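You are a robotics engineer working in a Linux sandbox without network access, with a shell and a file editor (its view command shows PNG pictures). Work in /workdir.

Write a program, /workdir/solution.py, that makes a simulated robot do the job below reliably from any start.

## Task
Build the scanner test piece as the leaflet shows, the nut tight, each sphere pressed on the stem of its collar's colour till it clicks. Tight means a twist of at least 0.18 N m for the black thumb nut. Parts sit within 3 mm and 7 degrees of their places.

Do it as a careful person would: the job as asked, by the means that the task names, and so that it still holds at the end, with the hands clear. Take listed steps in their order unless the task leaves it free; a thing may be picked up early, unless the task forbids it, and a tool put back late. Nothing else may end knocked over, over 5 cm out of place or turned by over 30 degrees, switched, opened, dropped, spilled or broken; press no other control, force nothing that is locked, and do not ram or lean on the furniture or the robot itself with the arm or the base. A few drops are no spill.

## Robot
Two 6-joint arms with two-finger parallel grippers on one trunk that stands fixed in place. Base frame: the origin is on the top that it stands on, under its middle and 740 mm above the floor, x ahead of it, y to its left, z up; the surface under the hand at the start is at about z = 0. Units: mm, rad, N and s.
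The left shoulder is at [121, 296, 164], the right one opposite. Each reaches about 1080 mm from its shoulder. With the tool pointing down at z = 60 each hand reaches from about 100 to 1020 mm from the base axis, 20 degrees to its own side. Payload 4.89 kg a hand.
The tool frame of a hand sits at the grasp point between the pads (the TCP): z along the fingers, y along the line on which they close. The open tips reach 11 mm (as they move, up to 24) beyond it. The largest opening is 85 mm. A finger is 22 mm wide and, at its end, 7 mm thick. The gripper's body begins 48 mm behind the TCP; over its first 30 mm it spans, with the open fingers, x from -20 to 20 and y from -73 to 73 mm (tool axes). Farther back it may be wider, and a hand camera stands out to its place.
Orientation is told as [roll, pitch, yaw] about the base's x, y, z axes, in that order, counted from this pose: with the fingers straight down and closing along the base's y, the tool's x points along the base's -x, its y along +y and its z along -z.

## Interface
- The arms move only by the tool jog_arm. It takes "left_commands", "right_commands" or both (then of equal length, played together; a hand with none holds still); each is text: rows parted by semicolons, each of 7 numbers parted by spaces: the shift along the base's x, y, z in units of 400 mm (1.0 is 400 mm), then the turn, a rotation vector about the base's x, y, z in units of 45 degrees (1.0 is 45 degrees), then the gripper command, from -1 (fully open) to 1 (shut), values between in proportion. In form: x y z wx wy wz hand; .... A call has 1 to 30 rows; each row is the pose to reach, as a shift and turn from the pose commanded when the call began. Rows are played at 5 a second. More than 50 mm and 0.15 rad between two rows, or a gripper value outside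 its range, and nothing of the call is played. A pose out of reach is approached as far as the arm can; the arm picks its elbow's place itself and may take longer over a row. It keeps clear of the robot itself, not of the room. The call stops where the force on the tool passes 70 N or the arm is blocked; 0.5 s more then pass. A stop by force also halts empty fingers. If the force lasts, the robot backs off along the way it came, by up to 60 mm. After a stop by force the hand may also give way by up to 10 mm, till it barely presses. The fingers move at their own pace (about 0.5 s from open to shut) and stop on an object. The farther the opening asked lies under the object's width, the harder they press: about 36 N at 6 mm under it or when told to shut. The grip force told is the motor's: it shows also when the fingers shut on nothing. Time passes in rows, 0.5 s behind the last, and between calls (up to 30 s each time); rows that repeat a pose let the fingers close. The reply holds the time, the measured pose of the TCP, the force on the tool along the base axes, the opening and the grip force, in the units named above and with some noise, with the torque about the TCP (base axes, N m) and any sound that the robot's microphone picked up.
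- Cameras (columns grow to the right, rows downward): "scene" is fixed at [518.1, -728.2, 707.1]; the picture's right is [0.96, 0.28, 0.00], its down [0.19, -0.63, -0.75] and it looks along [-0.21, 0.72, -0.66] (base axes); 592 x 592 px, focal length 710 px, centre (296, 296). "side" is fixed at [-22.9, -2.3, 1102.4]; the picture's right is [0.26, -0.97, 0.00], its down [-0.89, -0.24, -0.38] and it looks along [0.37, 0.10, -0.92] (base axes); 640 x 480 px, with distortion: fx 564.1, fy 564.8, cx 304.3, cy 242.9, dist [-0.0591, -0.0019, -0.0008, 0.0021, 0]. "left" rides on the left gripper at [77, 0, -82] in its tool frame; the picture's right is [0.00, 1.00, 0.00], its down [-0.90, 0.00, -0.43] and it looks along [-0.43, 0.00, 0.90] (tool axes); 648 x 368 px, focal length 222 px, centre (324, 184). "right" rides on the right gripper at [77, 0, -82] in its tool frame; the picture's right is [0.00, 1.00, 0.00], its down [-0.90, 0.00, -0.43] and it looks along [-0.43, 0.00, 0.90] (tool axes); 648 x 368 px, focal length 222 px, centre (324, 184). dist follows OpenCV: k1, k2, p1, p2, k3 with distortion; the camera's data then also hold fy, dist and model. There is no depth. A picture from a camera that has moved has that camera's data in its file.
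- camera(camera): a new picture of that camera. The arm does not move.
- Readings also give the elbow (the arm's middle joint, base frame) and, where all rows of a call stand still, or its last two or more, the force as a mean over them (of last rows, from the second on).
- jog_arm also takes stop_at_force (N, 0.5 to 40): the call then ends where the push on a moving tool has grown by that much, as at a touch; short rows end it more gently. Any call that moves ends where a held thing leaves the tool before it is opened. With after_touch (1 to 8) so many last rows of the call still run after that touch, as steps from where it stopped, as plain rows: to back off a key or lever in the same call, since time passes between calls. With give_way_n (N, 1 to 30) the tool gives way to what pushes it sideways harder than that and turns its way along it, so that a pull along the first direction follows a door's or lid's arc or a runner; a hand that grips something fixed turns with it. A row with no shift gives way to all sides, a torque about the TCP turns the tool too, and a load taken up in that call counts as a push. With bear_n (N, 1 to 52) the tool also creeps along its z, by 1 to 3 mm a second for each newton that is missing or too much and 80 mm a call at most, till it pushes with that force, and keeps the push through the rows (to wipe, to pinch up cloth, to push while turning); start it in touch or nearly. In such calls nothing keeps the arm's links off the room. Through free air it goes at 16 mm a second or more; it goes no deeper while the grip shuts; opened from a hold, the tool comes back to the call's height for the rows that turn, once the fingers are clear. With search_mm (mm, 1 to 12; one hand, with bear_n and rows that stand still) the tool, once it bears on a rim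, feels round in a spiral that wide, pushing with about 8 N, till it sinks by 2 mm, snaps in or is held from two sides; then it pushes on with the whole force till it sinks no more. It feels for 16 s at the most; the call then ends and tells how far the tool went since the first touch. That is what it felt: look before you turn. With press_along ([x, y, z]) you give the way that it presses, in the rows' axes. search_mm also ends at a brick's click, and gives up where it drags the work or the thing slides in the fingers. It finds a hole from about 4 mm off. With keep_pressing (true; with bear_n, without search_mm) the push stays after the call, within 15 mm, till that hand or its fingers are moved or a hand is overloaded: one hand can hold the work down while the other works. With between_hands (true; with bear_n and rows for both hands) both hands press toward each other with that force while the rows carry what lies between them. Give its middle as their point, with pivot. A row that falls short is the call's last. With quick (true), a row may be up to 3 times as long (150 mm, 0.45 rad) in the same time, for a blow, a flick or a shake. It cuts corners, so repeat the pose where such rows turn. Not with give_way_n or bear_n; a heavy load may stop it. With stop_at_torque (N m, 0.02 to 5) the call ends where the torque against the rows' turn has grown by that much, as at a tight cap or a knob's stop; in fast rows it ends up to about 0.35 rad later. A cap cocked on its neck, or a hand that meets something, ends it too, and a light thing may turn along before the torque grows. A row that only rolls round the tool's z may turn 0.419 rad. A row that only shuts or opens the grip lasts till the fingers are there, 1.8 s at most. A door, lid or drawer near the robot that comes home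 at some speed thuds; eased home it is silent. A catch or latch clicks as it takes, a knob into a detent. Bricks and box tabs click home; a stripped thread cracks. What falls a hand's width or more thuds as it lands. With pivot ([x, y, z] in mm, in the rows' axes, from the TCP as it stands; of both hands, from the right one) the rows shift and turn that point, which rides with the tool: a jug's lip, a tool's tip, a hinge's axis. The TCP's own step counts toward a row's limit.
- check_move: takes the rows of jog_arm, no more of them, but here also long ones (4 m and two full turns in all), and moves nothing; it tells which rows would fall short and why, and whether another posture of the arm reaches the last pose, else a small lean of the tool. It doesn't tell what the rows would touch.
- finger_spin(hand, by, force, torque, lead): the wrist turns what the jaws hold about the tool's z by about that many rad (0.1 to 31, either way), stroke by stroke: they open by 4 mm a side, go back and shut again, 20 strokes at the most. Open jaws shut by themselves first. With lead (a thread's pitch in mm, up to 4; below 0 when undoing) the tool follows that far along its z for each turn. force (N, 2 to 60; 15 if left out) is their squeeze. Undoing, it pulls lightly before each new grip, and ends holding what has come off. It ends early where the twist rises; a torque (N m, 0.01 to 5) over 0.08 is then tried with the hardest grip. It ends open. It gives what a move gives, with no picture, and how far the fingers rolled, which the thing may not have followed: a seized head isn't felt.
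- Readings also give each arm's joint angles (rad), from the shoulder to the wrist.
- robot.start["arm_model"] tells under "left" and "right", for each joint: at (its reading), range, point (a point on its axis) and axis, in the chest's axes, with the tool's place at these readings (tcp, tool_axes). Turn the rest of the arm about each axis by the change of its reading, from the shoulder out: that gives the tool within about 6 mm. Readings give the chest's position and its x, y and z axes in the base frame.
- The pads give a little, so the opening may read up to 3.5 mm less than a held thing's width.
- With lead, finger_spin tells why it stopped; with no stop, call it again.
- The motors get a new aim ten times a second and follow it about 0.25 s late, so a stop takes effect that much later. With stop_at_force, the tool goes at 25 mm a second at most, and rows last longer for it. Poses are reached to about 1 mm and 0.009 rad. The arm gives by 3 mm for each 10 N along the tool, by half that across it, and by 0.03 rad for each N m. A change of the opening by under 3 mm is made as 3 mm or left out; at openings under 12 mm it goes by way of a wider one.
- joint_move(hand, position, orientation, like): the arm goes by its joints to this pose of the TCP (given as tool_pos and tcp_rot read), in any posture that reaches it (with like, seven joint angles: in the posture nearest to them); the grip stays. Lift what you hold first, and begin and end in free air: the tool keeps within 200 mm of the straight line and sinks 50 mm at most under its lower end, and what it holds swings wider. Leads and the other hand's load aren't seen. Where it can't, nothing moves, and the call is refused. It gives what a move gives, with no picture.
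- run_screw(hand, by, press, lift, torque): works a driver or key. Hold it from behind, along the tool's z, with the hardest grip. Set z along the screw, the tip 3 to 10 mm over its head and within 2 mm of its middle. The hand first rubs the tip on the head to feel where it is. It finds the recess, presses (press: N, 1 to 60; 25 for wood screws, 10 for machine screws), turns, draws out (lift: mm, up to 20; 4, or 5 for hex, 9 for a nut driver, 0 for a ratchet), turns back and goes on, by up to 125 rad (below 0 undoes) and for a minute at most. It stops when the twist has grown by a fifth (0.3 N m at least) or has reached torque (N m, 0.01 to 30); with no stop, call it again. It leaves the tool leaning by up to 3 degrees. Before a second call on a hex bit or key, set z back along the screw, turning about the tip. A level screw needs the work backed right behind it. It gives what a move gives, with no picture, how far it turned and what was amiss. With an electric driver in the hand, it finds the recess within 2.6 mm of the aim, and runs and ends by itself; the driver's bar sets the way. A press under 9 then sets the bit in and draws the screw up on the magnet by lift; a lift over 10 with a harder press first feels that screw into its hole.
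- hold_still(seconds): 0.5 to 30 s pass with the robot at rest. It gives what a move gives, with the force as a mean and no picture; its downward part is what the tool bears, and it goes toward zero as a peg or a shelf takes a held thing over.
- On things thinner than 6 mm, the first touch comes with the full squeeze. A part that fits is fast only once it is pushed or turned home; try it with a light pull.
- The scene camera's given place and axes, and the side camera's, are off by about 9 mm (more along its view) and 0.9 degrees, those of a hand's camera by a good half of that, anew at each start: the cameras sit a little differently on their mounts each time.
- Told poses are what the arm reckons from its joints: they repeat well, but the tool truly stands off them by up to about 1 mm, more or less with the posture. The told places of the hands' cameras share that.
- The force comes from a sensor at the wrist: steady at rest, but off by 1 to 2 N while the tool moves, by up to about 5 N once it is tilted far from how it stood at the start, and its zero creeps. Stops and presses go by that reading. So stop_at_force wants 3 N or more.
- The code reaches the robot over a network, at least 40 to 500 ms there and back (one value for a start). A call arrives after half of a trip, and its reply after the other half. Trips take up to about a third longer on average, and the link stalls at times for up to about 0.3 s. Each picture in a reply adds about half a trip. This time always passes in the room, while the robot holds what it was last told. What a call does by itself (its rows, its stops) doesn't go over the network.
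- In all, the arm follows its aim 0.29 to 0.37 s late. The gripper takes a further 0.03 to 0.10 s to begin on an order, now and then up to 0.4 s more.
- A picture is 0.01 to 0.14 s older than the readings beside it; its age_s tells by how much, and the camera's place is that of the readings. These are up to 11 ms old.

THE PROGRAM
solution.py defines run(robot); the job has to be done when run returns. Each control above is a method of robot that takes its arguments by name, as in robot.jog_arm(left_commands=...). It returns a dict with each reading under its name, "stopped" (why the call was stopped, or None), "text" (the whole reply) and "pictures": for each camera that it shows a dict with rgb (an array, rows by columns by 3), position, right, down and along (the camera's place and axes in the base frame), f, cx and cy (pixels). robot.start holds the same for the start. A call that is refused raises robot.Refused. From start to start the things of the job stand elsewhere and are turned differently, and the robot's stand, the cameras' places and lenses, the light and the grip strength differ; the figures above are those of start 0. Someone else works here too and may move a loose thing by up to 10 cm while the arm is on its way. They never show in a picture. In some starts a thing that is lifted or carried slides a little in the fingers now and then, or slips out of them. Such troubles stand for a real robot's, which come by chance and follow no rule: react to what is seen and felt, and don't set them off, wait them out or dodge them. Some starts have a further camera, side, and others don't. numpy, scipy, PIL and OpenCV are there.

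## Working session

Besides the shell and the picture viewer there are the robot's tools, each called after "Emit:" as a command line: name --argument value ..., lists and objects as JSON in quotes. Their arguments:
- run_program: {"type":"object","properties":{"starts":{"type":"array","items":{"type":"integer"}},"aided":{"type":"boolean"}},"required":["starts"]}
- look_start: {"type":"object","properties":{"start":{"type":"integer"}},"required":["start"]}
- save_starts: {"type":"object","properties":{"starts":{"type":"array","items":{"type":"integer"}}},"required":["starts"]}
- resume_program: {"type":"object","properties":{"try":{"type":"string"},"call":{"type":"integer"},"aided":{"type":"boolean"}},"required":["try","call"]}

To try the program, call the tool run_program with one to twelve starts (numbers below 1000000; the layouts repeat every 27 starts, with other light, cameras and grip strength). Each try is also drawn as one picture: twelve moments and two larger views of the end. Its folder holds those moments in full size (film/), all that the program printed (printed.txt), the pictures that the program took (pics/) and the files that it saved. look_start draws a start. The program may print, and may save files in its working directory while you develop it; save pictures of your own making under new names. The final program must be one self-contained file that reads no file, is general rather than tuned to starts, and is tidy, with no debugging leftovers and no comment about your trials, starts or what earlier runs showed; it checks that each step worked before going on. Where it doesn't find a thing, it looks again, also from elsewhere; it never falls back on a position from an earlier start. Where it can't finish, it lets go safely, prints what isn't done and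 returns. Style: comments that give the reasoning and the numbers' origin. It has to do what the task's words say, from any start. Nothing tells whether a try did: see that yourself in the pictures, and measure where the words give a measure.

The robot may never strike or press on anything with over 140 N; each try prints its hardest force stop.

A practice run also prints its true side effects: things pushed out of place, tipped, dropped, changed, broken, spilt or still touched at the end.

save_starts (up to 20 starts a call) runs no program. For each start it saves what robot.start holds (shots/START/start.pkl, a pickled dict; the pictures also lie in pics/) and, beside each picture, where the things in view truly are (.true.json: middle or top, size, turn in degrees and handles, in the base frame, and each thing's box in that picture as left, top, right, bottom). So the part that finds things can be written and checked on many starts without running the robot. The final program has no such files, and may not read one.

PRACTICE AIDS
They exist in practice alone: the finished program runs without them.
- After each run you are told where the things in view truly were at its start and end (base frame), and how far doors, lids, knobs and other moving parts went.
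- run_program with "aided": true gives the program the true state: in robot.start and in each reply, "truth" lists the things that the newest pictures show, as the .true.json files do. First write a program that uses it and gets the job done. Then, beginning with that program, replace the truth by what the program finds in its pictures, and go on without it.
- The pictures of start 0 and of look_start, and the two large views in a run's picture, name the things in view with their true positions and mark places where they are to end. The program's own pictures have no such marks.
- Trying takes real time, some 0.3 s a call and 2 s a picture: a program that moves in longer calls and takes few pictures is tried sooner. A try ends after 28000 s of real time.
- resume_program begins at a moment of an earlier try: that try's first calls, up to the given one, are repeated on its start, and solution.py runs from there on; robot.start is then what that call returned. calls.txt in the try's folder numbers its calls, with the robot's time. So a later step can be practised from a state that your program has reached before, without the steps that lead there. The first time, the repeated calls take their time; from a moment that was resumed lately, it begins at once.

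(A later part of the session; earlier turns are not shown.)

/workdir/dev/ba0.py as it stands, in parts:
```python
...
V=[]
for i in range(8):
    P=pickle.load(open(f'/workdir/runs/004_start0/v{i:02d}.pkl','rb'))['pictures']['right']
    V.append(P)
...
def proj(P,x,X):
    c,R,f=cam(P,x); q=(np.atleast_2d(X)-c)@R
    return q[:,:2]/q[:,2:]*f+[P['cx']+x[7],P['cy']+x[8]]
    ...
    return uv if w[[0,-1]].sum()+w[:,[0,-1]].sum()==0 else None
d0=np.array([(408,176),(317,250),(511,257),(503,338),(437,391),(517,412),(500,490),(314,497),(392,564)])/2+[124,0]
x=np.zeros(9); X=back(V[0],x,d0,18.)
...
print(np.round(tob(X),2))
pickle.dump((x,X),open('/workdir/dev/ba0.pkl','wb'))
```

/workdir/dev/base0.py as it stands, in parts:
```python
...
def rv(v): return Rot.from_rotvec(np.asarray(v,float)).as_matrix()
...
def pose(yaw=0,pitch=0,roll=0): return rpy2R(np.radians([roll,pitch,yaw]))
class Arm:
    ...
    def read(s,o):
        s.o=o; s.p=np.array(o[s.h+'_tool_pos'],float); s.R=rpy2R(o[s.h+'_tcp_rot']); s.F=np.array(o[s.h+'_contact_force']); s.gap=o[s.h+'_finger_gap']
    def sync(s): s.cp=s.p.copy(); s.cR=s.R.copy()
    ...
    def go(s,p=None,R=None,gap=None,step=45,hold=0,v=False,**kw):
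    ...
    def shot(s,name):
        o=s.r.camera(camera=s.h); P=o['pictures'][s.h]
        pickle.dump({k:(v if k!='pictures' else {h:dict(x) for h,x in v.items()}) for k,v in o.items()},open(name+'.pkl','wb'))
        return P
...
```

```bash
cd /workdir; cat > dev/pole.py <<'E'
import pickle,numpy as np,cv2,json
ims=[]
def lines(s):
    th={}
    import glob
    for f in glob.glob(f'/workdir/shots/{s}/pics/*.true.json'):
        for t in json.load(open(f))['things']: th[t['name']]=t
    t=th['test piece leaflet']; a=np.radians(t['yaw']); c=np.array(t['centre'])*[1,1,0]
    ex=np.array([np.cos(a),np.sin(a),0]); ey=np.array([-np.sin(a),np.cos(a),0]); ez=np.array([0,0,1.])
    P=lambda x,y,z:c+x*ex+y*ey+z*ez
    L=[([0,0,0],[0,0,1100]),([-100,0,0],[100,0,0]),([0,-100,0],[0,100,0]),([-100,0,100],[100,0,100]),([-100,0,400],[100,0,400])]
    L+=[(P(210,-96,0),P(210,96,265)),(P(-210,-96,0),P(-210,96,265)),(P(210,-96,0),P(-210,-96,0)),(P(210,96,265),P(-210,96,265)),(P(210,96,0),P(210,-96,0))]
    return L
for s in (0,10,13,18,12,2):
    P=pickle.load(open(f'/workdir/shots/{s}/start.pkl','rb'))['pictures']['scene']; im=P['rgb'].copy()
    print(s,P['position'])
    def pr(X):
        d=np.array(X,float)-P['position']; return (int(P['cx']+P['f']*(d@P['right'])/(d@P['along'])),int(P['cy']+P['f']*(d@P['down'])/(d@P['along'])))
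    for a,b in lines(s):
        b=np.array(b,float);a=np.array(a,float)
        while (b-P['position'])@P['along']<100: b=a+(b-a)*.9
        cv2.line(im,pr(a),pr(b),(255,0,0),1)
    ims.append(im)
cv2.imwrite('/workdir/v/a.png',np.vstack([np.hstack(ims[:3]),np.hstack(ims[3:])])[:,:,::-1])
for s in range(27):
    P=pickle.load(open(f'/workdir/shots/{s}/start.pkl','rb'))['pictures']; print(s,[ (k,round(P[k]['f']),P[k]['rgb'].shape[:2],'dist' in P[k]) for k in('left','right')], P['side']['position'] if 'side' in P else None,end=' | ')
E
python3 dev/pole.py
```

```text
0 [ 518.1 -728.2  707.1]
10 [  126.  -1118.9  1464. ]
13 [ 460.6 -627.6  789.3]
18 [ 244.3  383.6 1116.5]
12 [ 173.7  121.9 1110.7]
2 [  263.8 -1434.3  1022.8]
0 [('left', 222, (368, 648), False), ('right', 222, (368, 648), False)] [ -22.9   -2.3 1102.4] | 1 [('left', 222, (368, 648), False), ('right', 222, (368, 648), False)] [   2.4 -125.4 1059.9] | 2 [('left', 222, (368, 648), False), ('right', 222, (368, 648), False)] [  76.7   44.6 1082.3] | 3 [('left', 222, (368, 648), False), ('right', 222, (368, 648), False)] [  505.4 -1568.8   512.4] | 4 [('left', 222, (368, 648), False), ('right', 222, (368, 648), False)] [-219.3 -976.1  610.6] | 5 [('left', 222, (368, 648), False), ('right', 222, (368, 648), False)] [ 241.3 -887.9  509.2] | 6 [('left', 222, (368, 648), False), ('right', 222, (368, 648), False)] [  15.1  -20.3 1090.3] | 7 [('left', 222, (368, 648), False), ('right', 222, (368, 648), False)] [  563.2 -1189.7   388.3] | 8 [('left', 222, (368, 648), False), ('right', 222, (368, 648), False)] [ 157.7 -769.4  599.5] | 9 [('left', 222, (368, 648), False), ('right', 222, (368, 648), False)] [ 216.9 -838.1  324.6] | 10 [('left', 222, (368, 648), False), ('right', 222, (368, 648), False)] [-106.3 -823.1  465.2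] | 11 [('left', 222, (368, 648), False), ('right', 222, (368, 648), False)] [  -34.3 -1596.    613.6] | 12 [('left', 222, (368, 648), False), ('right', 222, (368, 648), False)] [ -65.8 -768.3  464.6] | 13 [('left', 222, (368, 648), False), ('right', 222, (368, 648), False)] [  -56.4 -1138.3   574.8] | 14 [('left', 222, (368, 648), False), ('right', 222, (368, 648), False)] [-1007.1 -2476.2  1007. ] | 15 [('left', 222, (368, 648), False), ('right', 222, (368, 648), False)] [  10.7 -924.2  365.8] | 16 [('left', 222, (368, 648), False), ('right', 222, (368, 648), False)] [-120.1 -843.3  444.2] | 17 [('left', 222, (368, 648), False), ('right', 222, (368, 648), False)] [  10.5   16.5 1118.4] | 18 [('left', 222, (368, 648), False), ('right', 222, (368, 648), False)] [ -58.3 -857.9  489.5] | 19 [('left', 222, (368, 648), False), ('right', 222, (368, 648), False)] [  430.3 -1315.2   416.6] | 20 [('left', 222, (368, 648), False), ('right', 222, (368, 648), False)] [ -552.  -1415.1   765.8] | 21 [('left', 222, (368, 648), False), ('right', 222, (368, 648), False)] [   7.1 -837.2  368.4] | 22 [('left', 222, (368, 648), False), ('right', 222, (368, 648), False)] [   6.4 -179.5 1092.8] | 23 [('left', 222, (368, 648), False), ('right', 222, (368, 648), False)] [ 569.9 -832.3  419.8] | 24 [('left', 222, (368, 648), False), ('right', 222, (368, 648), False)] [  286.9 -1662.8   740.7] | 25 [('left', 222, (368, 648), False), ('right', 222, (368, 648), False)] [ -126.5 -1227.9   421.4] | 26 [('left', 222, (368, 648), False), ('right', 222, (368, 648), False)] [ -29.4   35.5 1066.4] | 
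```

View /workdir/v/a.png

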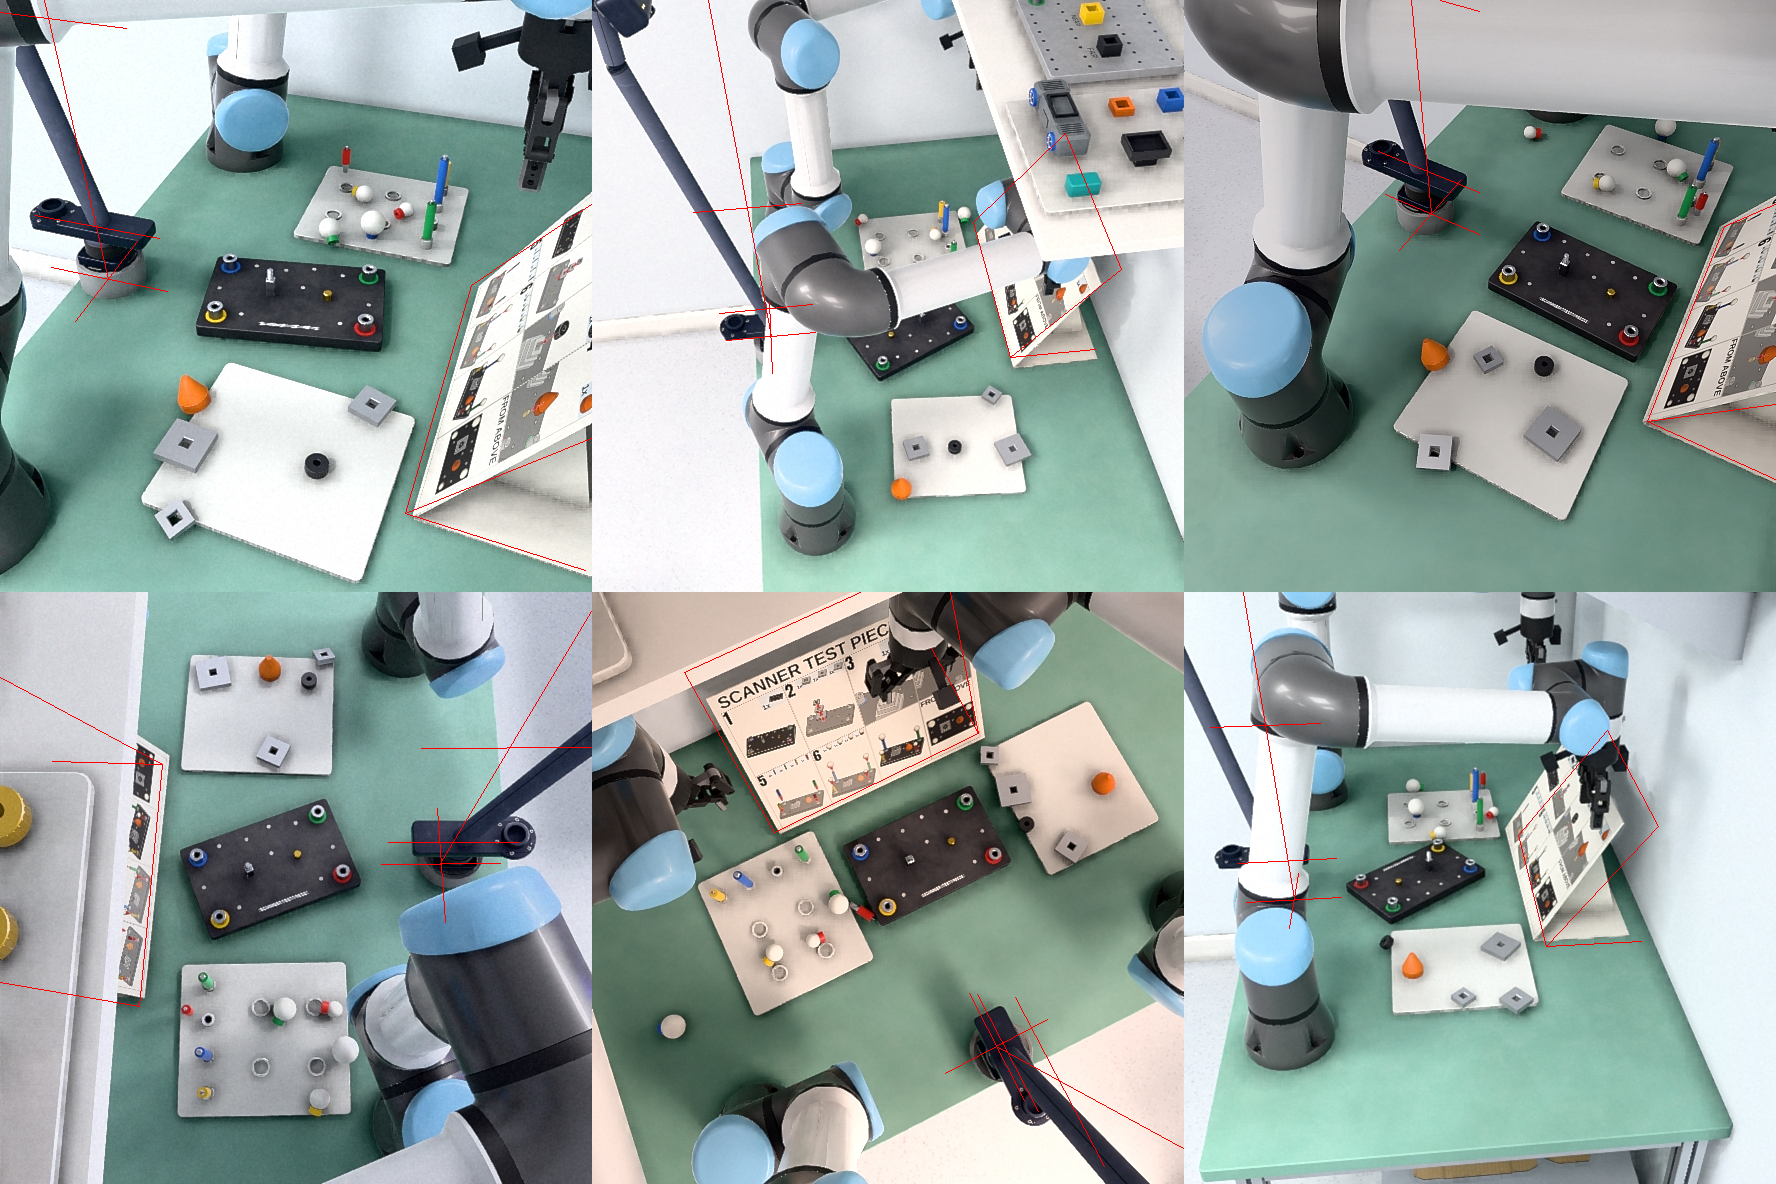

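```bash
cd /workdir; cat > dev/room.py <<'E'
import pickle,numpy as np,cv2,json
ims=[]
for s,c in ((14,'side'),(14,'scene')):
    P=pickle.load(open(f'/workdir/shots/{s}/start.pkl','rb'))['pictures'][c]; im=cv2.resize(P['rgb'],None,fx=1.3,fy=1.3)
    def pr(X):
        d=np.array(X,float)-P['position']; return (int(1.3*(P['cx']+P['f']*(d@P['right'])/(d@P['along']))),int(1.3*(P['cy']+P['f']*(d@P['down'])/(d@P['along']))))
    for a,b,col in [([690,-700,0],[690,700,0],(255,0,0)),([690,-700,700],[690,700,700],(255,0,0)),([690,-700,800],[690,700,800],(0,0,255)),([430,-700,800],[430,700,800],(0,0,255)),([0,0,100],[-230,0,850],(255,0,0))]:
        a=np.array(a,float);b=np.array(b,float)
        while (a-P['position'])@P['along']<100: a=b+(a-b)*.9
        cv2.line(im,pr(a),pr(b),col,1)
    ims.append(im[:624])
cv2.imwrite('/workdir/v/a.png',np.hstack(ims)[:,:,::-1])
E
python3 dev/room.py
```

```text
(no output)
```

View /workdir/v/a.png

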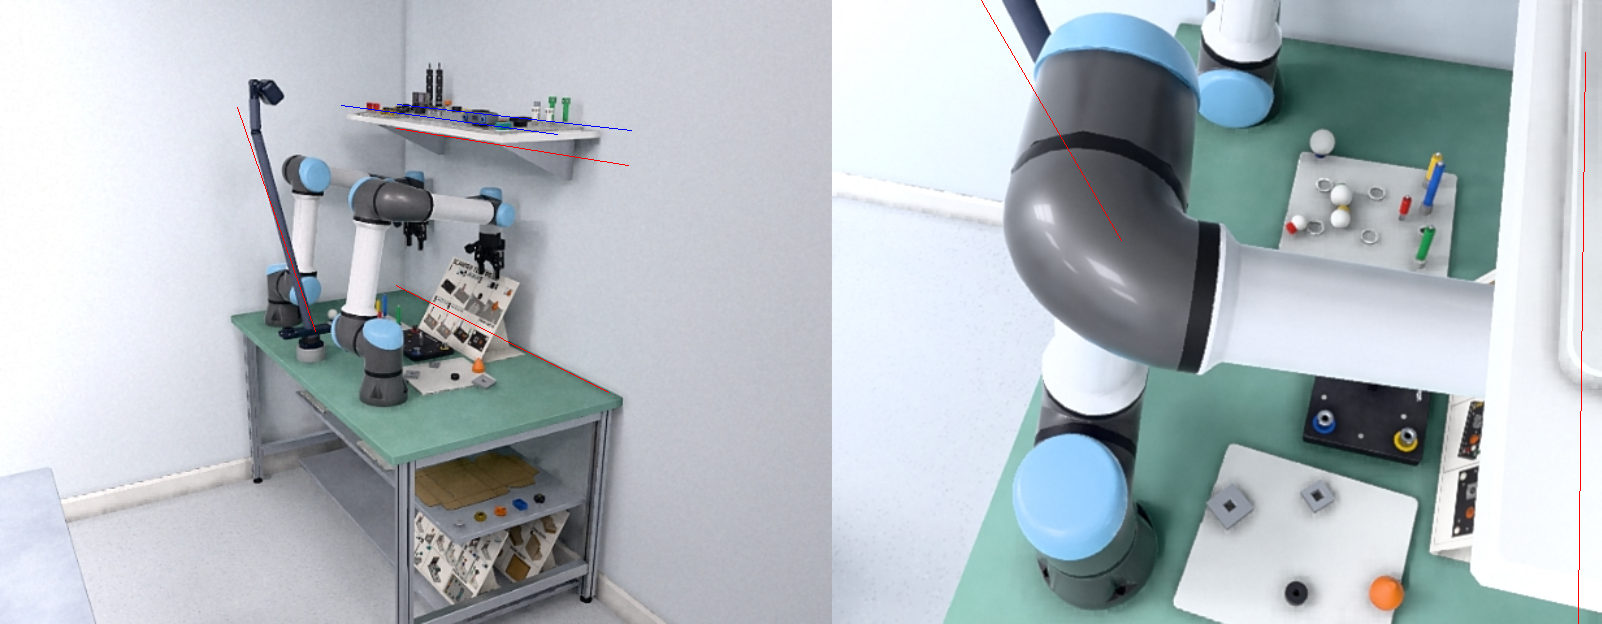

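```bash
cd /workdir; cat > dev/meas.py <<'E'
import pickle,numpy as np,cv2
from scipy.optimize import least_squares
from scipy.spatial.transform import Rotation as Rot
src=open('/workdir/dev/ba0.py').read().split("d0=np.array")[0]; exec(src)
x,X=pickle.load(open('/workdir/dev/ba0.pkl','rb'))
for i in range(8,12): V.append(pickle.load(open(f'/workdir/runs/004_start0/v{i:02d}.pkl','rb'))['pictures']['right'])
Rb=Rot.from_euler('z',10,degrees=True).as_matrix(); cb=np.array([286,19,0.])
def edges(P,pts,tan,L):
    uv=proj(P,x,pts); t=proj(P,x,pts+tan*.1)-uv; t/=np.linalg.norm(t,axis=1)[:,None]; n=t[:,::-1]*[1,-1]
    s=np.arange(-L-.5,L+.51,.25); G=(uv[:,None]+s[:,None]*n[:,None]).astype('f4')
    im=cv2.remap((P['rgb']/255.).astype('f4')**2.2,G[...,0],G[...,1],cv2.INTER_CUBIC); g=np.linalg.norm(im[:,4:]-im[:,:-4],axis=2)
    k=g.argmax(1); ok=(k>0)&(k<g.shape[1]-1)&(uv[:,1]<232)&(uv[:,1]>3)&(uv[:,0]>3)&(uv[:,0]<645)
    return uv+s[2:-2][k][:,None]*n,n,ok
def fit(shape,p,views,name,Ls=(3,2,1.5,1)):
    p=np.array(p,float)
    for L in Ls:
        E=[(i,*edges(V[i],*shape(p),L)) for i in views]
        f=lambda p:np.concatenate([((proj(V[i],x,shape(p)[0])-e)*n).sum(1)[ok] for i,e,n,ok in E])
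        s=least_squares(f,p,loss='cauchy',f_scale=.3); p=s.x
    print(name,np.round(p,2),len(s.fun),round(np.median(abs(s.fun)),2)); return p
a=np.linspace(0,2*np.pi,40,endpoint=False); C=np.c_[np.cos(a),np.sin(a),0*a]; T=np.c_[-np.sin(a),np.cos(a),0*a]
circ=lambda p:((p[:3]+p[3]*C)@Rb.T+cb,T@Rb.T)
def sq(p):
    P=[];Tn=[]
    for k in range(4):
        d=C[10*k];t=T[10*k]
        for s in np.linspace(-.75,.75,8): P.append(p[:3]+(d*(p[3] if k%2==0 else p[-1])+t*s*(p[-1] if k%2==0 else p[3]))); Tn.append(t)
    return np.array(P)@Rb.T+cb,np.array(Tn)@Rb.T
def tri(obs):
    s=least_squares(lambda X:np.concatenate([proj(V[i],x,X)[0]-(np.array(uv)/2+[124,0]) for i,uv in obs]),[286,19,30.]); return np.round((s.x-cb)@Rb,1)
print('ysock',tri([(0,(297,176)),(1,(629,254)),(3,(642,173)),(4,(663,203))]))
print('stud',tri([(1,(489,375)),(2,(487,424)),(3,(381,406)),(4,(382,423)),(5,(718,479))]))
print('post',tri([(1,(482,376)),(2,(481,399)),(3,(383,375)),(4,(383,379)),(5,(689,428))]))
print('pin',tri([(0,(403,462)),(1,(299,376)),(2,(301,385)),(3,(141,354)),(4,(150,339)),(5,(376,385))]))
for sx,sy in((-1,-1),(1,-1),(1,1),(-1,1)):
    fit(circ,[105*sx,55*sy,42,11],range(8),'socket outer'); fit(circ,[105*sx,55*sy,42,5.7],range(8),'socket inner')
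fit(circ,[50,0,33,5],range(7),'pin'); fit(sq,[-38,0,52,6.5],range(7),'post')
p=fit(sq,[0,0,23.5,130,80],[0,1,7],'slab')
E
python3 dev/meas.py
```

```text
ysock [-104.8  -55.9   40.4]
stud [-35.   -0.5  67.8]
post [-35.1  -1.5  52. ]
pin [48.3  0.3 32.9]
socket outer [-104.73  -55.91   40.59   10.36] 238 0.25
socket inner [-104.65  -55.7    41.05    6.4 ] 207 0.23
socket outer [105.5  -54.85  40.47  10.54] 255 0.23
socket inner [105.37 -54.91  39.77   5.3 ] 239 0.26
socket outer [105.3   55.24  40.58  10.64] 69 0.07
socket inner [105.31  55.22  39.94   5.04] 77 0.12
socket outer [-104.95   54.19   40.69   10.5 ] 117 0.21
socket inner [-104.9    54.04   40.15    5.31] 111 0.21
pin [48.24 -0.12 33.93  6.  ] 217 0.23
post [-38.45  -0.52  50.97   5.95] 139 0.27
slab [  0.14  -0.25  22.09 130.11  80.21] 67 0.25
```

```bash
cd /workdir; cat dev/base0.py > dev/exp0.py; cat >> dev/exp0.py <<'E'
def tip(g): return np.interp(g,[0,15,32,44,56,70,85],[24,24.4,23.4,22.1,19.8,16.4,11.2])
def brief(o,h):
    print('   >>',{k:v for k,v in o.items() if k not in('text','pictures','truth','chest axes','chest position','arm_model') and not k.startswith('left' if h=='right' else 'right') and 'joint' not in k and 'elbow' not in k})
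def mv(A,p,R=None,trim=False,**kw):
    A.sync(); o=A.go(p,R,**kw)
    if trim:
        A.go(A.cp+(np.array(p)-A.p),R,hold=1)
    return o
def truth(robot,name):
    for c in ('scene','side'):
        for t in robot.camera(camera=c)['truth']:
            if t['name']==name: print('   TRUTH',t); return t
def pick(A,xy,z,yaw,w,sq=6):
    Rm=pose(yaw); mv(A,[*A.p[:2],max(A.p[2],170)]); mv(A,[*xy,170],Rm,gap=min(85,w+16)); mv(A,[*xy,z+15],Rm,trim=True); mv(A,[*xy,z],Rm,hold=1)
    o=A.go(gap=max(0,w-sq),hold=3); brief(o,A.h); mv(A,[*xy,170],Rm)
E
cat dev/exp0.py > solution.py; cat >> solution.py <<'E'
def run(robot):
    R=Arm(robot,'right'); L=Arm(robot,'left')
    B=lambda x,y:(np.array([337,-5,0])+rv([0,0,np.radians(3)])@[x,y,0])[:2]
    mv(R,[400,-200,300])
    for k,(xy,yaw,w,name) in enumerate([((234,-263),8,56,'large'),((432,-245),2,44,'medium'),((343,-191),2,32,'small')]):
        pick(R,xy,8+1.5+tip(w),yaw,w)
        z0=1.5+tip(w)
        mv(R,[*B(-35,0),170],pose(3)); mv(R,[*B(-35,0),74+z0],pose(3),trim=True); R.shot(name)
        o=mv(R,[*B(-35,0),24+10*k+z0-3],pose(3),step=5,stop_at_force=8); brief(o,'right'); print('expected',24+10*k+z0)
        o=R.go(gap=w+12,hold=3); brief(o,'right'); mv(R,[*B(-35,0),170],pose(3)); truth(robot,name+' step plate')
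    pick(R,(373,-341),8+5+tip(28),0,28); z0=5+tip(28)
    mv(R,[*B(-35,0),170],pose(3)); mv(R,[*B(-35,0),74+z0],pose(3),trim=True); R.shot('nut')
    o=mv(R,[*B(-35,0),54+z0],pose(3),step=3,stop_at_force=4); brief(o,'right'); print('stud top at',69+z0)
    for i in range(4):
        o=robot.finger_spin(hand='right',by=31,lead=1.25,torque=0.25); brief(o,'right'); R.read(o); R.sync(); truth(robot,'black thumb nut')
E

```

```text
(no output)
```

Emit:
run_program --starts '[26]' --aided true

```text
start 26: the program ran to its end; ended at 256 s after 66 calls; force stops 0; side effects: none; picture: runs/008_start26/film.png
truly, at the start (base frame, mm): test piece base middle [337.0, -5.0, 35.0], turned 3.0 degrees; red stem middle [196.0, 346.0, 8.0], turned 81.0 degrees; yellow stem middle [452.0, 369.0, 44.0], turned -94.0 degrees; green stem middle [442.0, 207.0, 53.0], turned -94.0 degrees; blue stem middle [449.0, 315.0, 62.0], turned -94.0 degrees; large step plate middle [234.0, -263.0, 13.0], turned -172.0 degrees; medium step plate middle [432.0, -245.0, 13.0], turned 2.0 degrees; small step plate middle [343.0, -191.0, 13.0], turned 2.0 degrees; gauge cone middle [426.0, -359.0, 30.0], turned -84.0 degrees; red collar sphere middle [458.0, 99.0, 12.0], turned -85.0 degrees; yellow collar sphere middle [300.0, 293.0, 22.0], turned 32.0 degrees; green collar sphere middle [485.0, 269.0, 24.0], turned -93.0 degrees; blue collar sphere middle [314.0, 207.0, 32.0], turned 179.0 degrees; black thumb nut middle [373.0, -341.0, 17.0], turned -82.0 degrees; test piece leaflet middle [619.0, -12.0, 133.0], turned -92.0 degrees; gauge parts board middle [359.0, -276.0, 4.0], turned -86.0 degrees
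truly, at the end (base frame, mm): test piece base middle [336.0, -6.0, 35.0], turned 3.0 degrees; red stem middle [196.0, 346.0, 8.0], turned 81.0 degrees; yellow stem middle [452.0, 369.0, 44.0], turned -94.0 degrees; green stem middle [442.0, 207.0, 53.0], turned -94.0 degrees; blue stem middle [449.0, 315.0, 62.0], turned -94.0 degrees; large step plate middle [234.0, -263.0, 13.0], turned -172.0 degrees; medium step plate middle [301.0, -8.0, 28.0], turned 3.0 degrees; small step plate middle [301.0, -8.0, 38.0], turned 3.0 degrees; gauge cone middle [426.0, -359.0, 30.0], turned -84.0 degrees; red collar sphere middle [458.0, 99.0, 12.0], turned -85.0 degrees; yellow collar sphere middle [300.0, 293.0, 22.0], turned 32.0 degrees; green collar sphere middle [485.0, 269.0, 24.0], turned -93.0 degrees; blue collar sphere middle [314.0, 207.0, 32.0], turned 179.0 degrees; black thumb nut middle [301.0, -7.0, 61.0], turned 175.0 degrees; gauge parts board middle [359.0, -276.0, 4.0], turned -86.0 degrees; test piece leaflet middle [619.0, -12.0, 133.0], turned -92.0 degrees
line, as far along as the tool got", 'time_s': 80.3, 'right_tool_pos': [302.0, -6.2, 96.9], 'right_tcp_rot': [-0.002, 0.002, 0.054], 'right_contact_force': [-0.2, -0.4, 0.2], 'right_wrist_torque': [0.06, -0.03, 0.0], 'right_finger_gap': 27.7, 'right_grip_force': 27.4, 'stopped in row 5 (right hand)': "the force on the tool changed by as much as was asked; the commanded pose now lies on the row's line, as far along as the tool got"}
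stud top at 97.63529411764705
   >> {'stopped': None, 'time_s': 143.6, 'right_tool_pos': [301.4, -7.0, 93.5], 'right_tcp_rot': [0.003, -0.01, -1.859], 'right_contact_force': [0.1, 0.1, 0.1], 'right_mean force': [0.06, 0.19, 0.19], 'right_wrist_torque': [-0.03, 0.0, 0.0], 'right_finger_gap': 41.0, 'right_grip_force': 0.1, 'fingers rolled': 17.628, 'strokes': 7}
   TRUTH {'name': 'black thumb nut', 'centre': [301.0, -7.0, 66.0], 'size': [28.0, 28.0, 17.0], 'yaw': -2.0, 'tilt': 0, 'foot_top_z': [57.0, 74.0]}
   >> {'stopped': None, 'time_s': 207.4, 'right_tool_pos': [301.3, -6.8, 89.9], 'right_tcp_rot': [0.003, -0.01, -1.855], 'right_contact_force': [0.5, 0.1, -0.4], 'right_mean force': [0.61, 0.07, -0.37], 'right_wrist_torque': [-0.03, 0.06, 0.01], 'right_finger_gap': 41.0, 'right_grip_force': 0.2, 'fingers rolled': 15.708, 'strokes': 6}
   TRUTH {'name': 'black thumb nut', 'centre': [301.0, -7.0, 63.0], 'size': [28.0, 28.0, 17.0], 'yaw': 179.0, 'tilt': 0, 'foot_top_z': [54.0, 71.0]}
   >> {'stopped': 'the twist at the wrist rose to the torque asked for', 'time_s': 243.3, 'right_tool_pos': [301.0, -6.6, 88.6], 'right_tcp_rot': [-0.01, -0.014, -0.895], 'right_contact_force': [0.4, -0.4, 0.6], 'right_mean force': [0.42, -0.42, 0.62], 'right_wrist_torque': [0.05, 0.05, 0.0], 'right_finger_gap': 41.0, 'right_grip_force': 0.0, 'fingers rolled': 6.283, 'strokes': 4}
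   TRUTH {'name': 'black thumb nut', 'centre': [301.0, -7.0, 61.0], 'size': [28.0, 28.0, 17.0], 'yaw': 175.0, 'tilt': 0, 'foot_top_z': [53.0, 70.0]}
   >> {'stopped': 'the twist at the wrist rose to the torque asked for', 'time_s': 255.3, 'right_tool_pos': [301.0, -6.8, 88.8], 'right_tcp_rot': [-0.01, -0.014, -0.916], 'right_contact_force': [0.6, 0.0, -0.3], 'right_mean force': [0.64, 0.15, -0.08], 'right_wrist_torque': [-0.01, 0.08, -0.01], 'right_finger_gap': 41.0, 'right_grip_force': 0.0, 'fingers rolled': 0.0, 'strokes': 2}
   TRUTH {'name': 'black thumb nut', 'centre': [301.0, -7.0, 61.0], 'size': [28.0, 28.0, 17.0], 'yaw': 175.0, 'tilt': 0, 'foot_top_z': [53.0, 70.0]}
```

```bash
cd /workdir; cat runs/008*/printed.txt | grep -v 'stop None' | cut -c1-700 | head -24
```

```text
   >> {'stopped': None, 'time_s': 9.8, 'right_tool_pos': [234.1, -262.8, 43.6], 'right_tcp_rot': [-0.002, 0.002, 0.14], 'right_contact_force': [0.5, 0.8, 0.4], 'right_mean force': [0.57, 0.74, 0.46], 'right_wrist_torque': [-0.1, 0.07, 0.0], 'right_finger_gap': 50.2, 'right_grip_force': 0.0}
   >> {'stopped': None, 'time_s': 18.8, 'right_tool_pos': [302.3, -7.1, 44.0], 'right_tcp_rot': [0.003, 0.0, 0.052], 'right_contact_force': [0.0, 0.3, 5.0], 'right_wrist_torque': [-0.05, 0.04, 0.02], 'right_finger_gap': 50.5, 'right_grip_force': 0.5}
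expected 45.3
   >> {'stopped': None, 'time_s': 21.0, 'right_tool_pos': [302.3, -7.0, 44.2], 'right_tcp_rot': [0.003, 0.0, 0.052], 'right_contact_force': [0.4, -0.2, 0.8], 'right_mean force': [0.24, -0.18, 0.97], 'right_wrist_torque': [0.01, 0.06, 0.01], 'right_finger_gap': 68.0, 'right_grip_force': 0.0}
   TRUTH {'name': 'large step plate', 'centre': [234.0, -263.0, 13.0], 'size': [56.0, 56.0, 10.0], 'yaw': -172.0, 'tilt': 0, 'foot_top_z': [8.0, 18.0]}
   >> {'stopped': None, 'time_s': 31.2, 'right_tool_pos': [432.8, -245.1, 32.3], 'right_tcp_rot': [-0.002, 0.003, 0.035], 'right_contact_force': [0.1, 0.6, 1.7], 'right_mean force': [0.05, 0.46, 1.44], 'right_wrist_torque': [-0.03, 0.05, 0.01], 'right_finger_gap': 44.1, 'right_grip_force': 32.3}
   >> {'stopped': None, 'time_s': 40.3, 'right_tool_pos': [301.7, -7.1, 55.1], 'right_tcp_rot': [0.0, 0.003, 0.05], 'right_contact_force': [0.4, 0.6, -0.2], 'right_wrist_torque': [-0.08, 0.02, 0.01], 'right_finger_gap': 44.1, 'right_grip_force': 31.5}
expected 57.6
   >> {'stopped': None, 'time_s': 42.1, 'right_tool_pos': [301.7, -7.1, 55.1], 'right_tcp_rot': [0.0, 0.005, 0.052], 'right_contact_force': [0.2, 0.6, 0.3], 'right_mean force': [0.13, 0.52, 0.21], 'right_wrist_torque': [-0.09, 0.05, 0.01], 'right_finger_gap': 55.9, 'right_grip_force': 0.1}
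   TRUTH {'name': 'medium step plate', 'centre': [301.0, -7.0, 28.0], 'size': [44.0, 44.0, 10.0], 'yaw': 3.0, 'tilt': 0, 'foot_top_z': [23.0, 33.0]}
   >> {'stopped': None, 'time_s': 52.0, 'right_tool_pos': [343.1, -190.8, 32.8], 'right_tcp_rot': [0.002, 0.0, 0.035], 'right_contact_force': [-0.2, -0.2, 0.9], 'right_mean force': [-0.23, -0.29, 0.88], 'right_wrist_torque': [0.03, -0.02, 0.03], 'right_finger_gap': 31.9, 'right_grip_force': 31.4}
right t 60.1 to [302.   -6.8  65.9] at [301.5  -6.8  74.9] [0.3 0.  2.8] F [ 0.4  0.  -0.7] gap 31.9 stop stopped in row 7 (right hand): the force on the tool changed by as much as was asked; the commanded pose now lies on the row's line, as far along as the tool got [] 1.6s
   >> {'stopped': "stopped in row 7 (right hand): the force on the tool changed by as much as was asked; the commanded pose now lies on the row's line, as far along as the tool got", 'time_s': 60.1, 'right_tool_pos': [301.5, -6.8, 74.9], 'right_tcp_rot': [0.005, 0.0, 0.049], 'right_contact_force': [0.4, 0.0, -0.7], 'right_wrist_torque': [0.0, 0.05, 0.0], 'right_finger_gap': 31.9, 'right_grip_force': 31.7, 'stopped in row 7 (right hand)': "the force on the tool changed by as much as was asked; the commanded pose now lies on the row's line, as far along as the tool got"}
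expected 68.9
   >> {'stopped': None, 'time_s': 61.9, 'right_tool_pos': [301.5, -6.7, 75.0], 'right_tcp_rot': [0.005, 0.0, 0.049], 'right_contact_force': [0.6, 0.2, -0.6], 'right_mean force': [0.39, 0.1, -0.65], 'right_wrist_torque': [-0.03, 0.07, -0.01], 'right_finger_gap': 44.1, 'right_grip_force': 0.0}
   TRUTH {'name': 'small step plate', 'centre': [301.0, -7.0, 38.0], 'size': [32.0, 32.0, 10.0], 'yaw': 3.0, 'tilt': 0, 'foot_top_z': [33.0, 43.0]}
   >> {'stopped': None, 'time_s': 72.6, 'right_tool_pos': [372.6, -341.0, 37.2], 'right_tcp_rot': [-0.009, -0.002, -0.005], 'right_contact_force': [0.4, -0.2, 1.2], 'right_mean force': [0.39, -0.09, 1.01], 'right_wrist_torque': [0.05, 0.05, 0.0], 'right_finger_gap': 27.7, 'right_grip_force': 28.5}
right t 80.3 to [302.   -6.8  82.6] at [302.   -6.2  96.9] [-0.1  0.1  3.1] F [-0.2 -0.4  0.2] gap 27.7 stop stopped in row 5 (right hand): the force on the tool changed by as much as was asked; the commanded pose now lies on the row's line, as far along as the tool got [] 1.3s
   >> {'stopped': "stopped in row 5 (right hand): the force on the tool changed by as much as was asked; the commanded pose now lies on the row's line, as far along as the tool got", 'time_s': 80.3, 'right_tool_pos': [302.0, -6.2, 96.9], 'right_tcp_rot': [-0.002, 0.002, 0.054], 'right_contact_force': [-0.2, -0.4, 0.2], 'right_wrist_torque': [0.06, -0.03, 0.0], 'right_finger_gap': 27.7, 'right_grip_force': 27.4, 'stopped in row 5 (right hand)': "the force on the tool changed by as much as was asked; the commanded pose now lies on the row's line, as far along as the tool got"}
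stud top at 97.63529411764705
   >> {'stopped': None, 'time_s': 143.6, 'right_tool_pos': [301.4, -7.0, 93.5], 'right_tcp_rot': [0.003, -0.01, -1.859], 'right_contact_force': [0.1, 0.1, 0.1], 'right_mean force': [0.06, 0.19, 0.19], 'right_wrist_torque': [-0.03, 0.0, 0.0], 'right_finger_gap': 41.0, 'right_grip_force': 0.1, 'fingers rolled': 17.628, 'strokes': 7}
   TRUTH {'name': 'black thumb nut', 'centre': [301.0, -7.0, 66.0], 'size': [28.0, 28.0, 17.0], 'yaw': -2.0, 'tilt': 0, 'foot_top_z': [57.0, 74.0]}
   >> {'stopped': None, 'time_s': 207.4, 'right_tool_pos': [301.3, -6.8, 89.9], 'right_tcp_rot': [0.003, -0.01, -1.855], 'right_contact_force': [0.5, 0.1, -0.4], 'right_mean force': [0.61, 0.07, -0.37], 'right_wrist_torque': [-0.03, 0.06, 0.01], 'right_finger_gap': 41.0, 'right_grip_force': 0.2, 'fingers rolled': 15.708, 'strokes': 6}
   TRUTH {'name': 'black thumb nut', 'centre': [301.0, -7.0, 63.0], 'size': [28.0, 28.0, 17.0], 'yaw': 179.0, 'tilt': 0, 'foot_top_z': [54.0, 71.0]}
```

```bash
cd /workdir; cat dev/exp0.py > solution.py; cat >> solution.py <<'E'
def run(robot):
    R=Arm(robot,'right'); L=Arm(robot,'left')
    B=lambda x,y:(np.array([336.6,-5.3,0])+rv([0,0,np.radians(3)])@[x,y,0])[:2]
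    def push(A,z,Rm,xy,forces=(4,8,15,25)):
        for f in forces:
            o=mv(A,[*xy,z],Rm,step=3,stop_at_force=f); print('  PUSH',f,A.p,A.F,bool(o['stopped']),[l for l in o['text'].split('\n') if 'sound' in l or 'heard' in l or 'click' in l])
    def bear(A,f,**kw):
        A.sync(); o=A.go(hold=10,bear_n=f,**kw); brief(o,A.h)
    mv(R,[400,-200,300])
    pick(R,(426,-359),8+1.5+tip(40),0,40); z0=1.5+tip(40)
    mv(R,[*B(48,0),170],pose(3)); mv(R,[*B(48,0),40+z0],pose(3),trim=True); R.shot('cone')
    print('cone exp',23+z0); push(R,23+z0-3,pose(3),B(48,0),(4,4,8,15)); 
    R.go(gap=55,hold=3); mv(R,[*B(48,0),170],pose(3)); truth(robot,'gauge cone')
    mv(R,[400,-350,250],pose()); mv(L,[400,350,300],pose())
    for name,xy,Ln,s in (('blue',(449,315),108,(-105,55)),('yellow',(452,369),72,(-105,-55))):
        z0=Ln-6-10
        mv(L,[*L.p[:2],250])
        Rm=pose(90); mv(L,[*xy,220],Rm,gap=35); mv(L,[*xy,8+z0+40],Rm,trim=True); mv(L,[*xy,8+z0],Rm,hold=1); brief(L.go(gap=8,hold=3),'left'); mv(L,[*xy,8+z0+30],Rm,step=8);  mv(L,[*xy,280],Rm)
        Rm=pose(0); mv(L,[*B(*s),280],Rm); mv(L,[*B(*s),46+z0],Rm,trim=True); L.shot(name+'stem')
        print('stem exp',23+z0); push(L,23+z0-4,Rm,B(*s),(4,4,8)); bear(L,20)
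        o=mv(L,L.p+[0,0,4],Rm,step=1,stop_at_force=4,hold=2); brief(o,'left'); bear(L,20)
        L.go(gap=35,hold=3); mv(L,[*B(*s),280],Rm); truth(robot,name+' stem')
    mv(L,[314,207,280],pose(0),gap=60); mv(L,[314,207,60],pose(0),trim=True); mv(L,[314,207,40],pose(0),hold=1); brief(L.go(gap=30,hold=3),'left'); mv(L,[314,207,280],pose(0))
    z0=32; xy=B(-105,55)
    mv(L,[*xy,280],pose(0)); mv(L,[*xy,23+108+5+z0],pose(0),trim=True); L.shot('bs'); print('pin top',131+z0,'seat',125+z0)
    push(L,125+z0-8,pose(0),xy,(4,4,8,12,16,20)); L.shot('bs2'); bear(L,25); truth(robot,'blue collar sphere')
    o=mv(L,L.p+[0,0,4],pose(0),step=1,stop_at_force=4,hold=2); brief(o,'left'); bear(L,10)
    L.go(gap=60,hold=3); mv(L,[*xy,280],pose(0)); truth(robot,'blue collar sphere'); truth(robot,'blue stem')
    # lying sphere: collar toward azimuth 32, 75 degrees from straight down
    az=np.radians(32); ax=np.array([-np.sin(az),np.cos(az),0]); c=np.array([300,293,22.])-4*np.array([np.cos(az),np.sin(az),-.26]); c[2]=23
    for yaw in (32,):
        Rg=rv(-ax*np.radians(30))@pose(yaw); tz=Rg[:,2]; p=c-8*tz
        print(tz)
        mv(L,[330,250,250],pose(yaw),gap=48); mv(L,p-100*tz,Rg); mv(L,p-30*tz,Rg,trim=True); mv(L,p,Rg,hold=1); brief(L.go(gap=20,hold=3),'left'); mv(L,p+[0,0,200],Rg); L.shot('ys')
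        Rp=rv([0,0,np.radians(-40)])@rv(ax*np.radians(75))@Rg; tz=Rp[:,2]; print(tz)
        xy=B(-105,-55); top=np.array([*xy,23+72+23.])-8*tz
        mv(L,[380,150,280],Rp); mv(L,top+[0,0,120],Rp); mv(L,top+[0,0,5],Rp,trim=True); L.shot('ys2'); print('pin top',top[2],'seat',top[2]-6)
        push(L,top[2]-14,Rp,top[:2],(4,4,8,12,16,20)); L.shot('ys3'); bear(L,25,press_along=[0,0,-1]); truth(robot,'yellow collar sphere')
        L.go(gap=50,hold=3); mv(L,L.p-60*tz,Rp); truth(robot,'yellow collar sphere')
E

```

```text
(no output)
```

Emit:
run_program --starts '[26]' --aided true

```text
start 26: the program ran to its end; ended at 172 s after 113 calls; force stops 0; side effects: none; picture: runs/009_start26/film.png
truly, at the start (base frame, mm): test piece base middle [337.0, -5.0, 35.0], turned 3.0 degrees; red stem middle [196.0, 346.0, 8.0], turned 81.0 degrees; yellow stem middle [452.0, 369.0, 44.0], turned -94.0 degrees; green stem middle [442.0, 207.0, 53.0], turned -94.0 degrees; blue stem middle [449.0, 315.0, 62.0], turned -94.0 degrees; large step plate middle [234.0, -263.0, 13.0], turned -172.0 degrees; medium step plate middle [432.0, -245.0, 13.0], turned 2.0 degrees; small step plate middle [343.0, -191.0, 13.0], turned 2.0 degrees; gauge cone middle [426.0, -359.0, 30.0], turned -84.0 degrees; red collar sphere middle [458.0, 99.0, 12.0], turned -85.0 degrees; yellow collar sphere middle [300.0, 293.0, 22.0], turned 32.0 degrees; green collar sphere middle [485.0, 269.0, 24.0], turned -93.0 degrees; blue collar sphere middle [314.0, 207.0, 32.0], turned 179.0 degrees; black thumb nut middle [373.0, -341.0, 17.0], turned -82.0 degrees; test piece leaflet middle [619.0, -12.0, 133.0], turned -92.0 degrees; gauge parts board middle [359.0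, -276.0, 4.0], turned -86.0 degrees
truly, at the end (base frame, mm): test piece base middle [337.0, -5.0, 35.0], turned 3.0 degrees; yellow stem middle [234.0, -66.0, 59.0], turned 173.0 degrees; green stem middle [442.0, 207.0, 53.0], turned -94.0 degrees; blue stem middle [229.0, 45.0, 77.0], turned 176.0 degrees; large step plate middle [234.0, -263.0, 13.0], turned -172.0 degrees; medium step plate middle [432.0, -245.0, 13.0], turned 2.0 degrees; small step plate middle [343.0, -191.0, 13.0], turned 2.0 degrees; gauge cone middle [385.0, -3.0, 45.0], turned -81.0 degrees; red collar sphere middle [458.0, 99.0, 12.0], turned -85.0 degrees; yellow collar sphere middle [300.0, 293.0, 22.0], turned 32.0 degrees; green collar sphere middle [485.0, 269.0, 24.0], turned -93.0 degrees; blue collar sphere middle [229.0, 45.0, 148.0], turned 179.0 degrees; black thumb nut middle [373.0, -341.0, 17.0], turned -82.0 degrees; gauge parts board middle [359.0, -276.0, 4.0], turned -86.0 degrees; test piece leaflet middle [619.0, -12.0, 133.0], turned -92.0 degrees; sphere parts board middle [362.0, 293.0, 12.0], turned -94.0 degrees
 -8.2] F [-2.  -0.8  0.5] gap 19.8 stop None [] 1.4s
left t 155.6 to [240.2 -66.5 243.7] at [239.9 -66.3 243.4] [ 0.1 44.9 -7.9] F [-2.2 -0.8  0.5] gap 19.8 stop None [] 0.9s
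left t 157.1 to [240.2 -66.5 128.7] at [240.9 -66.7 128.9] [ 0.2 45.1 -7.7] F [-2.3 -0.6  0.9] gap 19.8 stop None [] 0.7s
left t 158.2 to [239.5 -66.3 128.4] at [239.7 -66.3 128.7] [ 0.2 45.2 -7.7] F [-2.  -0.9  0.7] gap 19.8 stop None [] 0.8s
pin top 123.65685424949238 seat 117.65685424949238
left t 160.6 to [240.2 -66.5 109.7] at [240.4 -66.7 109.2] [-0.5 44.9 -8.3] F [-2.  -0.9  0.1] gap 19.8 stop None [] 1.1s
  PUSH 4 [240.4 -66.7 109.2] [-2.  -0.9  0.1] False []
left t 161.5 to [240.2 -66.5 109.7] at [240.4 -66.8 110.5] [ 0.4 44.9 -7.7] F [-2.  -0.7  0.5] gap 19.8 stop None [] 0.5s
  PUSH 4 [240.4 -66.8 110.5] [-2.  -0.7  0.5] False []
left t 162.5 to [240.2 -66.5 109.7] at [240.3 -66.6 109.3] [-0.3 45.  -8.1] F [-2.2 -1.2  0.5] gap 19.8 stop None [] 0.5s
  PUSH 8 [240.3 -66.6 109.3] [-2.2 -1.2  0.5] False []
left t 163.5 to [240.2 -66.5 109.7] at [239.6 -66.2 109.3] [-0.3 45.  -8.2] F [-2.1 -0.7  0.5] gap 19.8 stop None [] 0.6s
  PUSH 12 [239.6 -66.2 109.3] [-2.1 -0.7  0.5] False []
left t 164.4 to [240.2 -66.5 109.7] at [240.4 -66.8 110.5] [ 0.4 44.9 -7.7] F [-2.4 -0.9  0.7] gap 19.8 stop None [] 0.6s
  PUSH 16 [240.4 -66.8 110.5] [-2.4 -0.9  0.7] False []
left t 165.4 to [240.2 -66.5 109.7] at [240.6 -66.7 109.3] [ 0.4 44.9 -7.7] F [-2.2 -1.4  0.8] gap 19.8 stop None [] 0.5s
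  PUSH 20 [240.6 -66.7 109.3] [-2.2 -1.4  0.8] False []
left t 168.5 to [240.6 -66.7 109.3] at [240.6 -66.4  58.8] [-0.  45.1 -8. ] F [-1.4 -1.9  1.4] gap 20.5 stop None [] 1.8s
   >> {'stopped': None, 'time_s': 168.5, 'left_tool_pos': [240.6, -66.4, 58.8], 'left_tcp_rot': [0.0, 0.787, -0.14], 'left_contact_force': [-1.4, -1.9, 1.4], 'left_mean force': [-1.64, -1.08, 1.33], 'left_wrist_torque': [-0.03, -0.21, -0.1], 'left_finger_gap': 20.5, 'left_grip_force': 3.1}
   TRUTH {'name': 'yellow collar sphere', 'centre': [300.0, 293.0, 22.0], 'size': [30.0, 30.0, 38.0], 'yaw': 32.0, 'tilt': 75, 'foot_top_z': [3.0, 41.0]}
left t 170.5 to [240.6 -66.4  58.8] at [240.4 -66.1  58.5] [-0.1 45.1 -8. ] F [-1.9 -0.8  0.1] gap 50.5 stop None [] 1.3s
left t 171.7 to [282.4 -72.  100.9] at [282.9 -71.5 100.8] [-0.1 45.  -8. ] F [-2.6 -1.   0.3] gap 50.5 stop None [] 0.6s
   TRUTH {'name': 'yellow collar sphere', 'centre': [300.0, 293.0, 22.0], 'size': [30.0, 30.0, 38.0], 'yaw': 32.0, 'tilt': 75, 'foot_top_z': [3.0, 41.0]}
```

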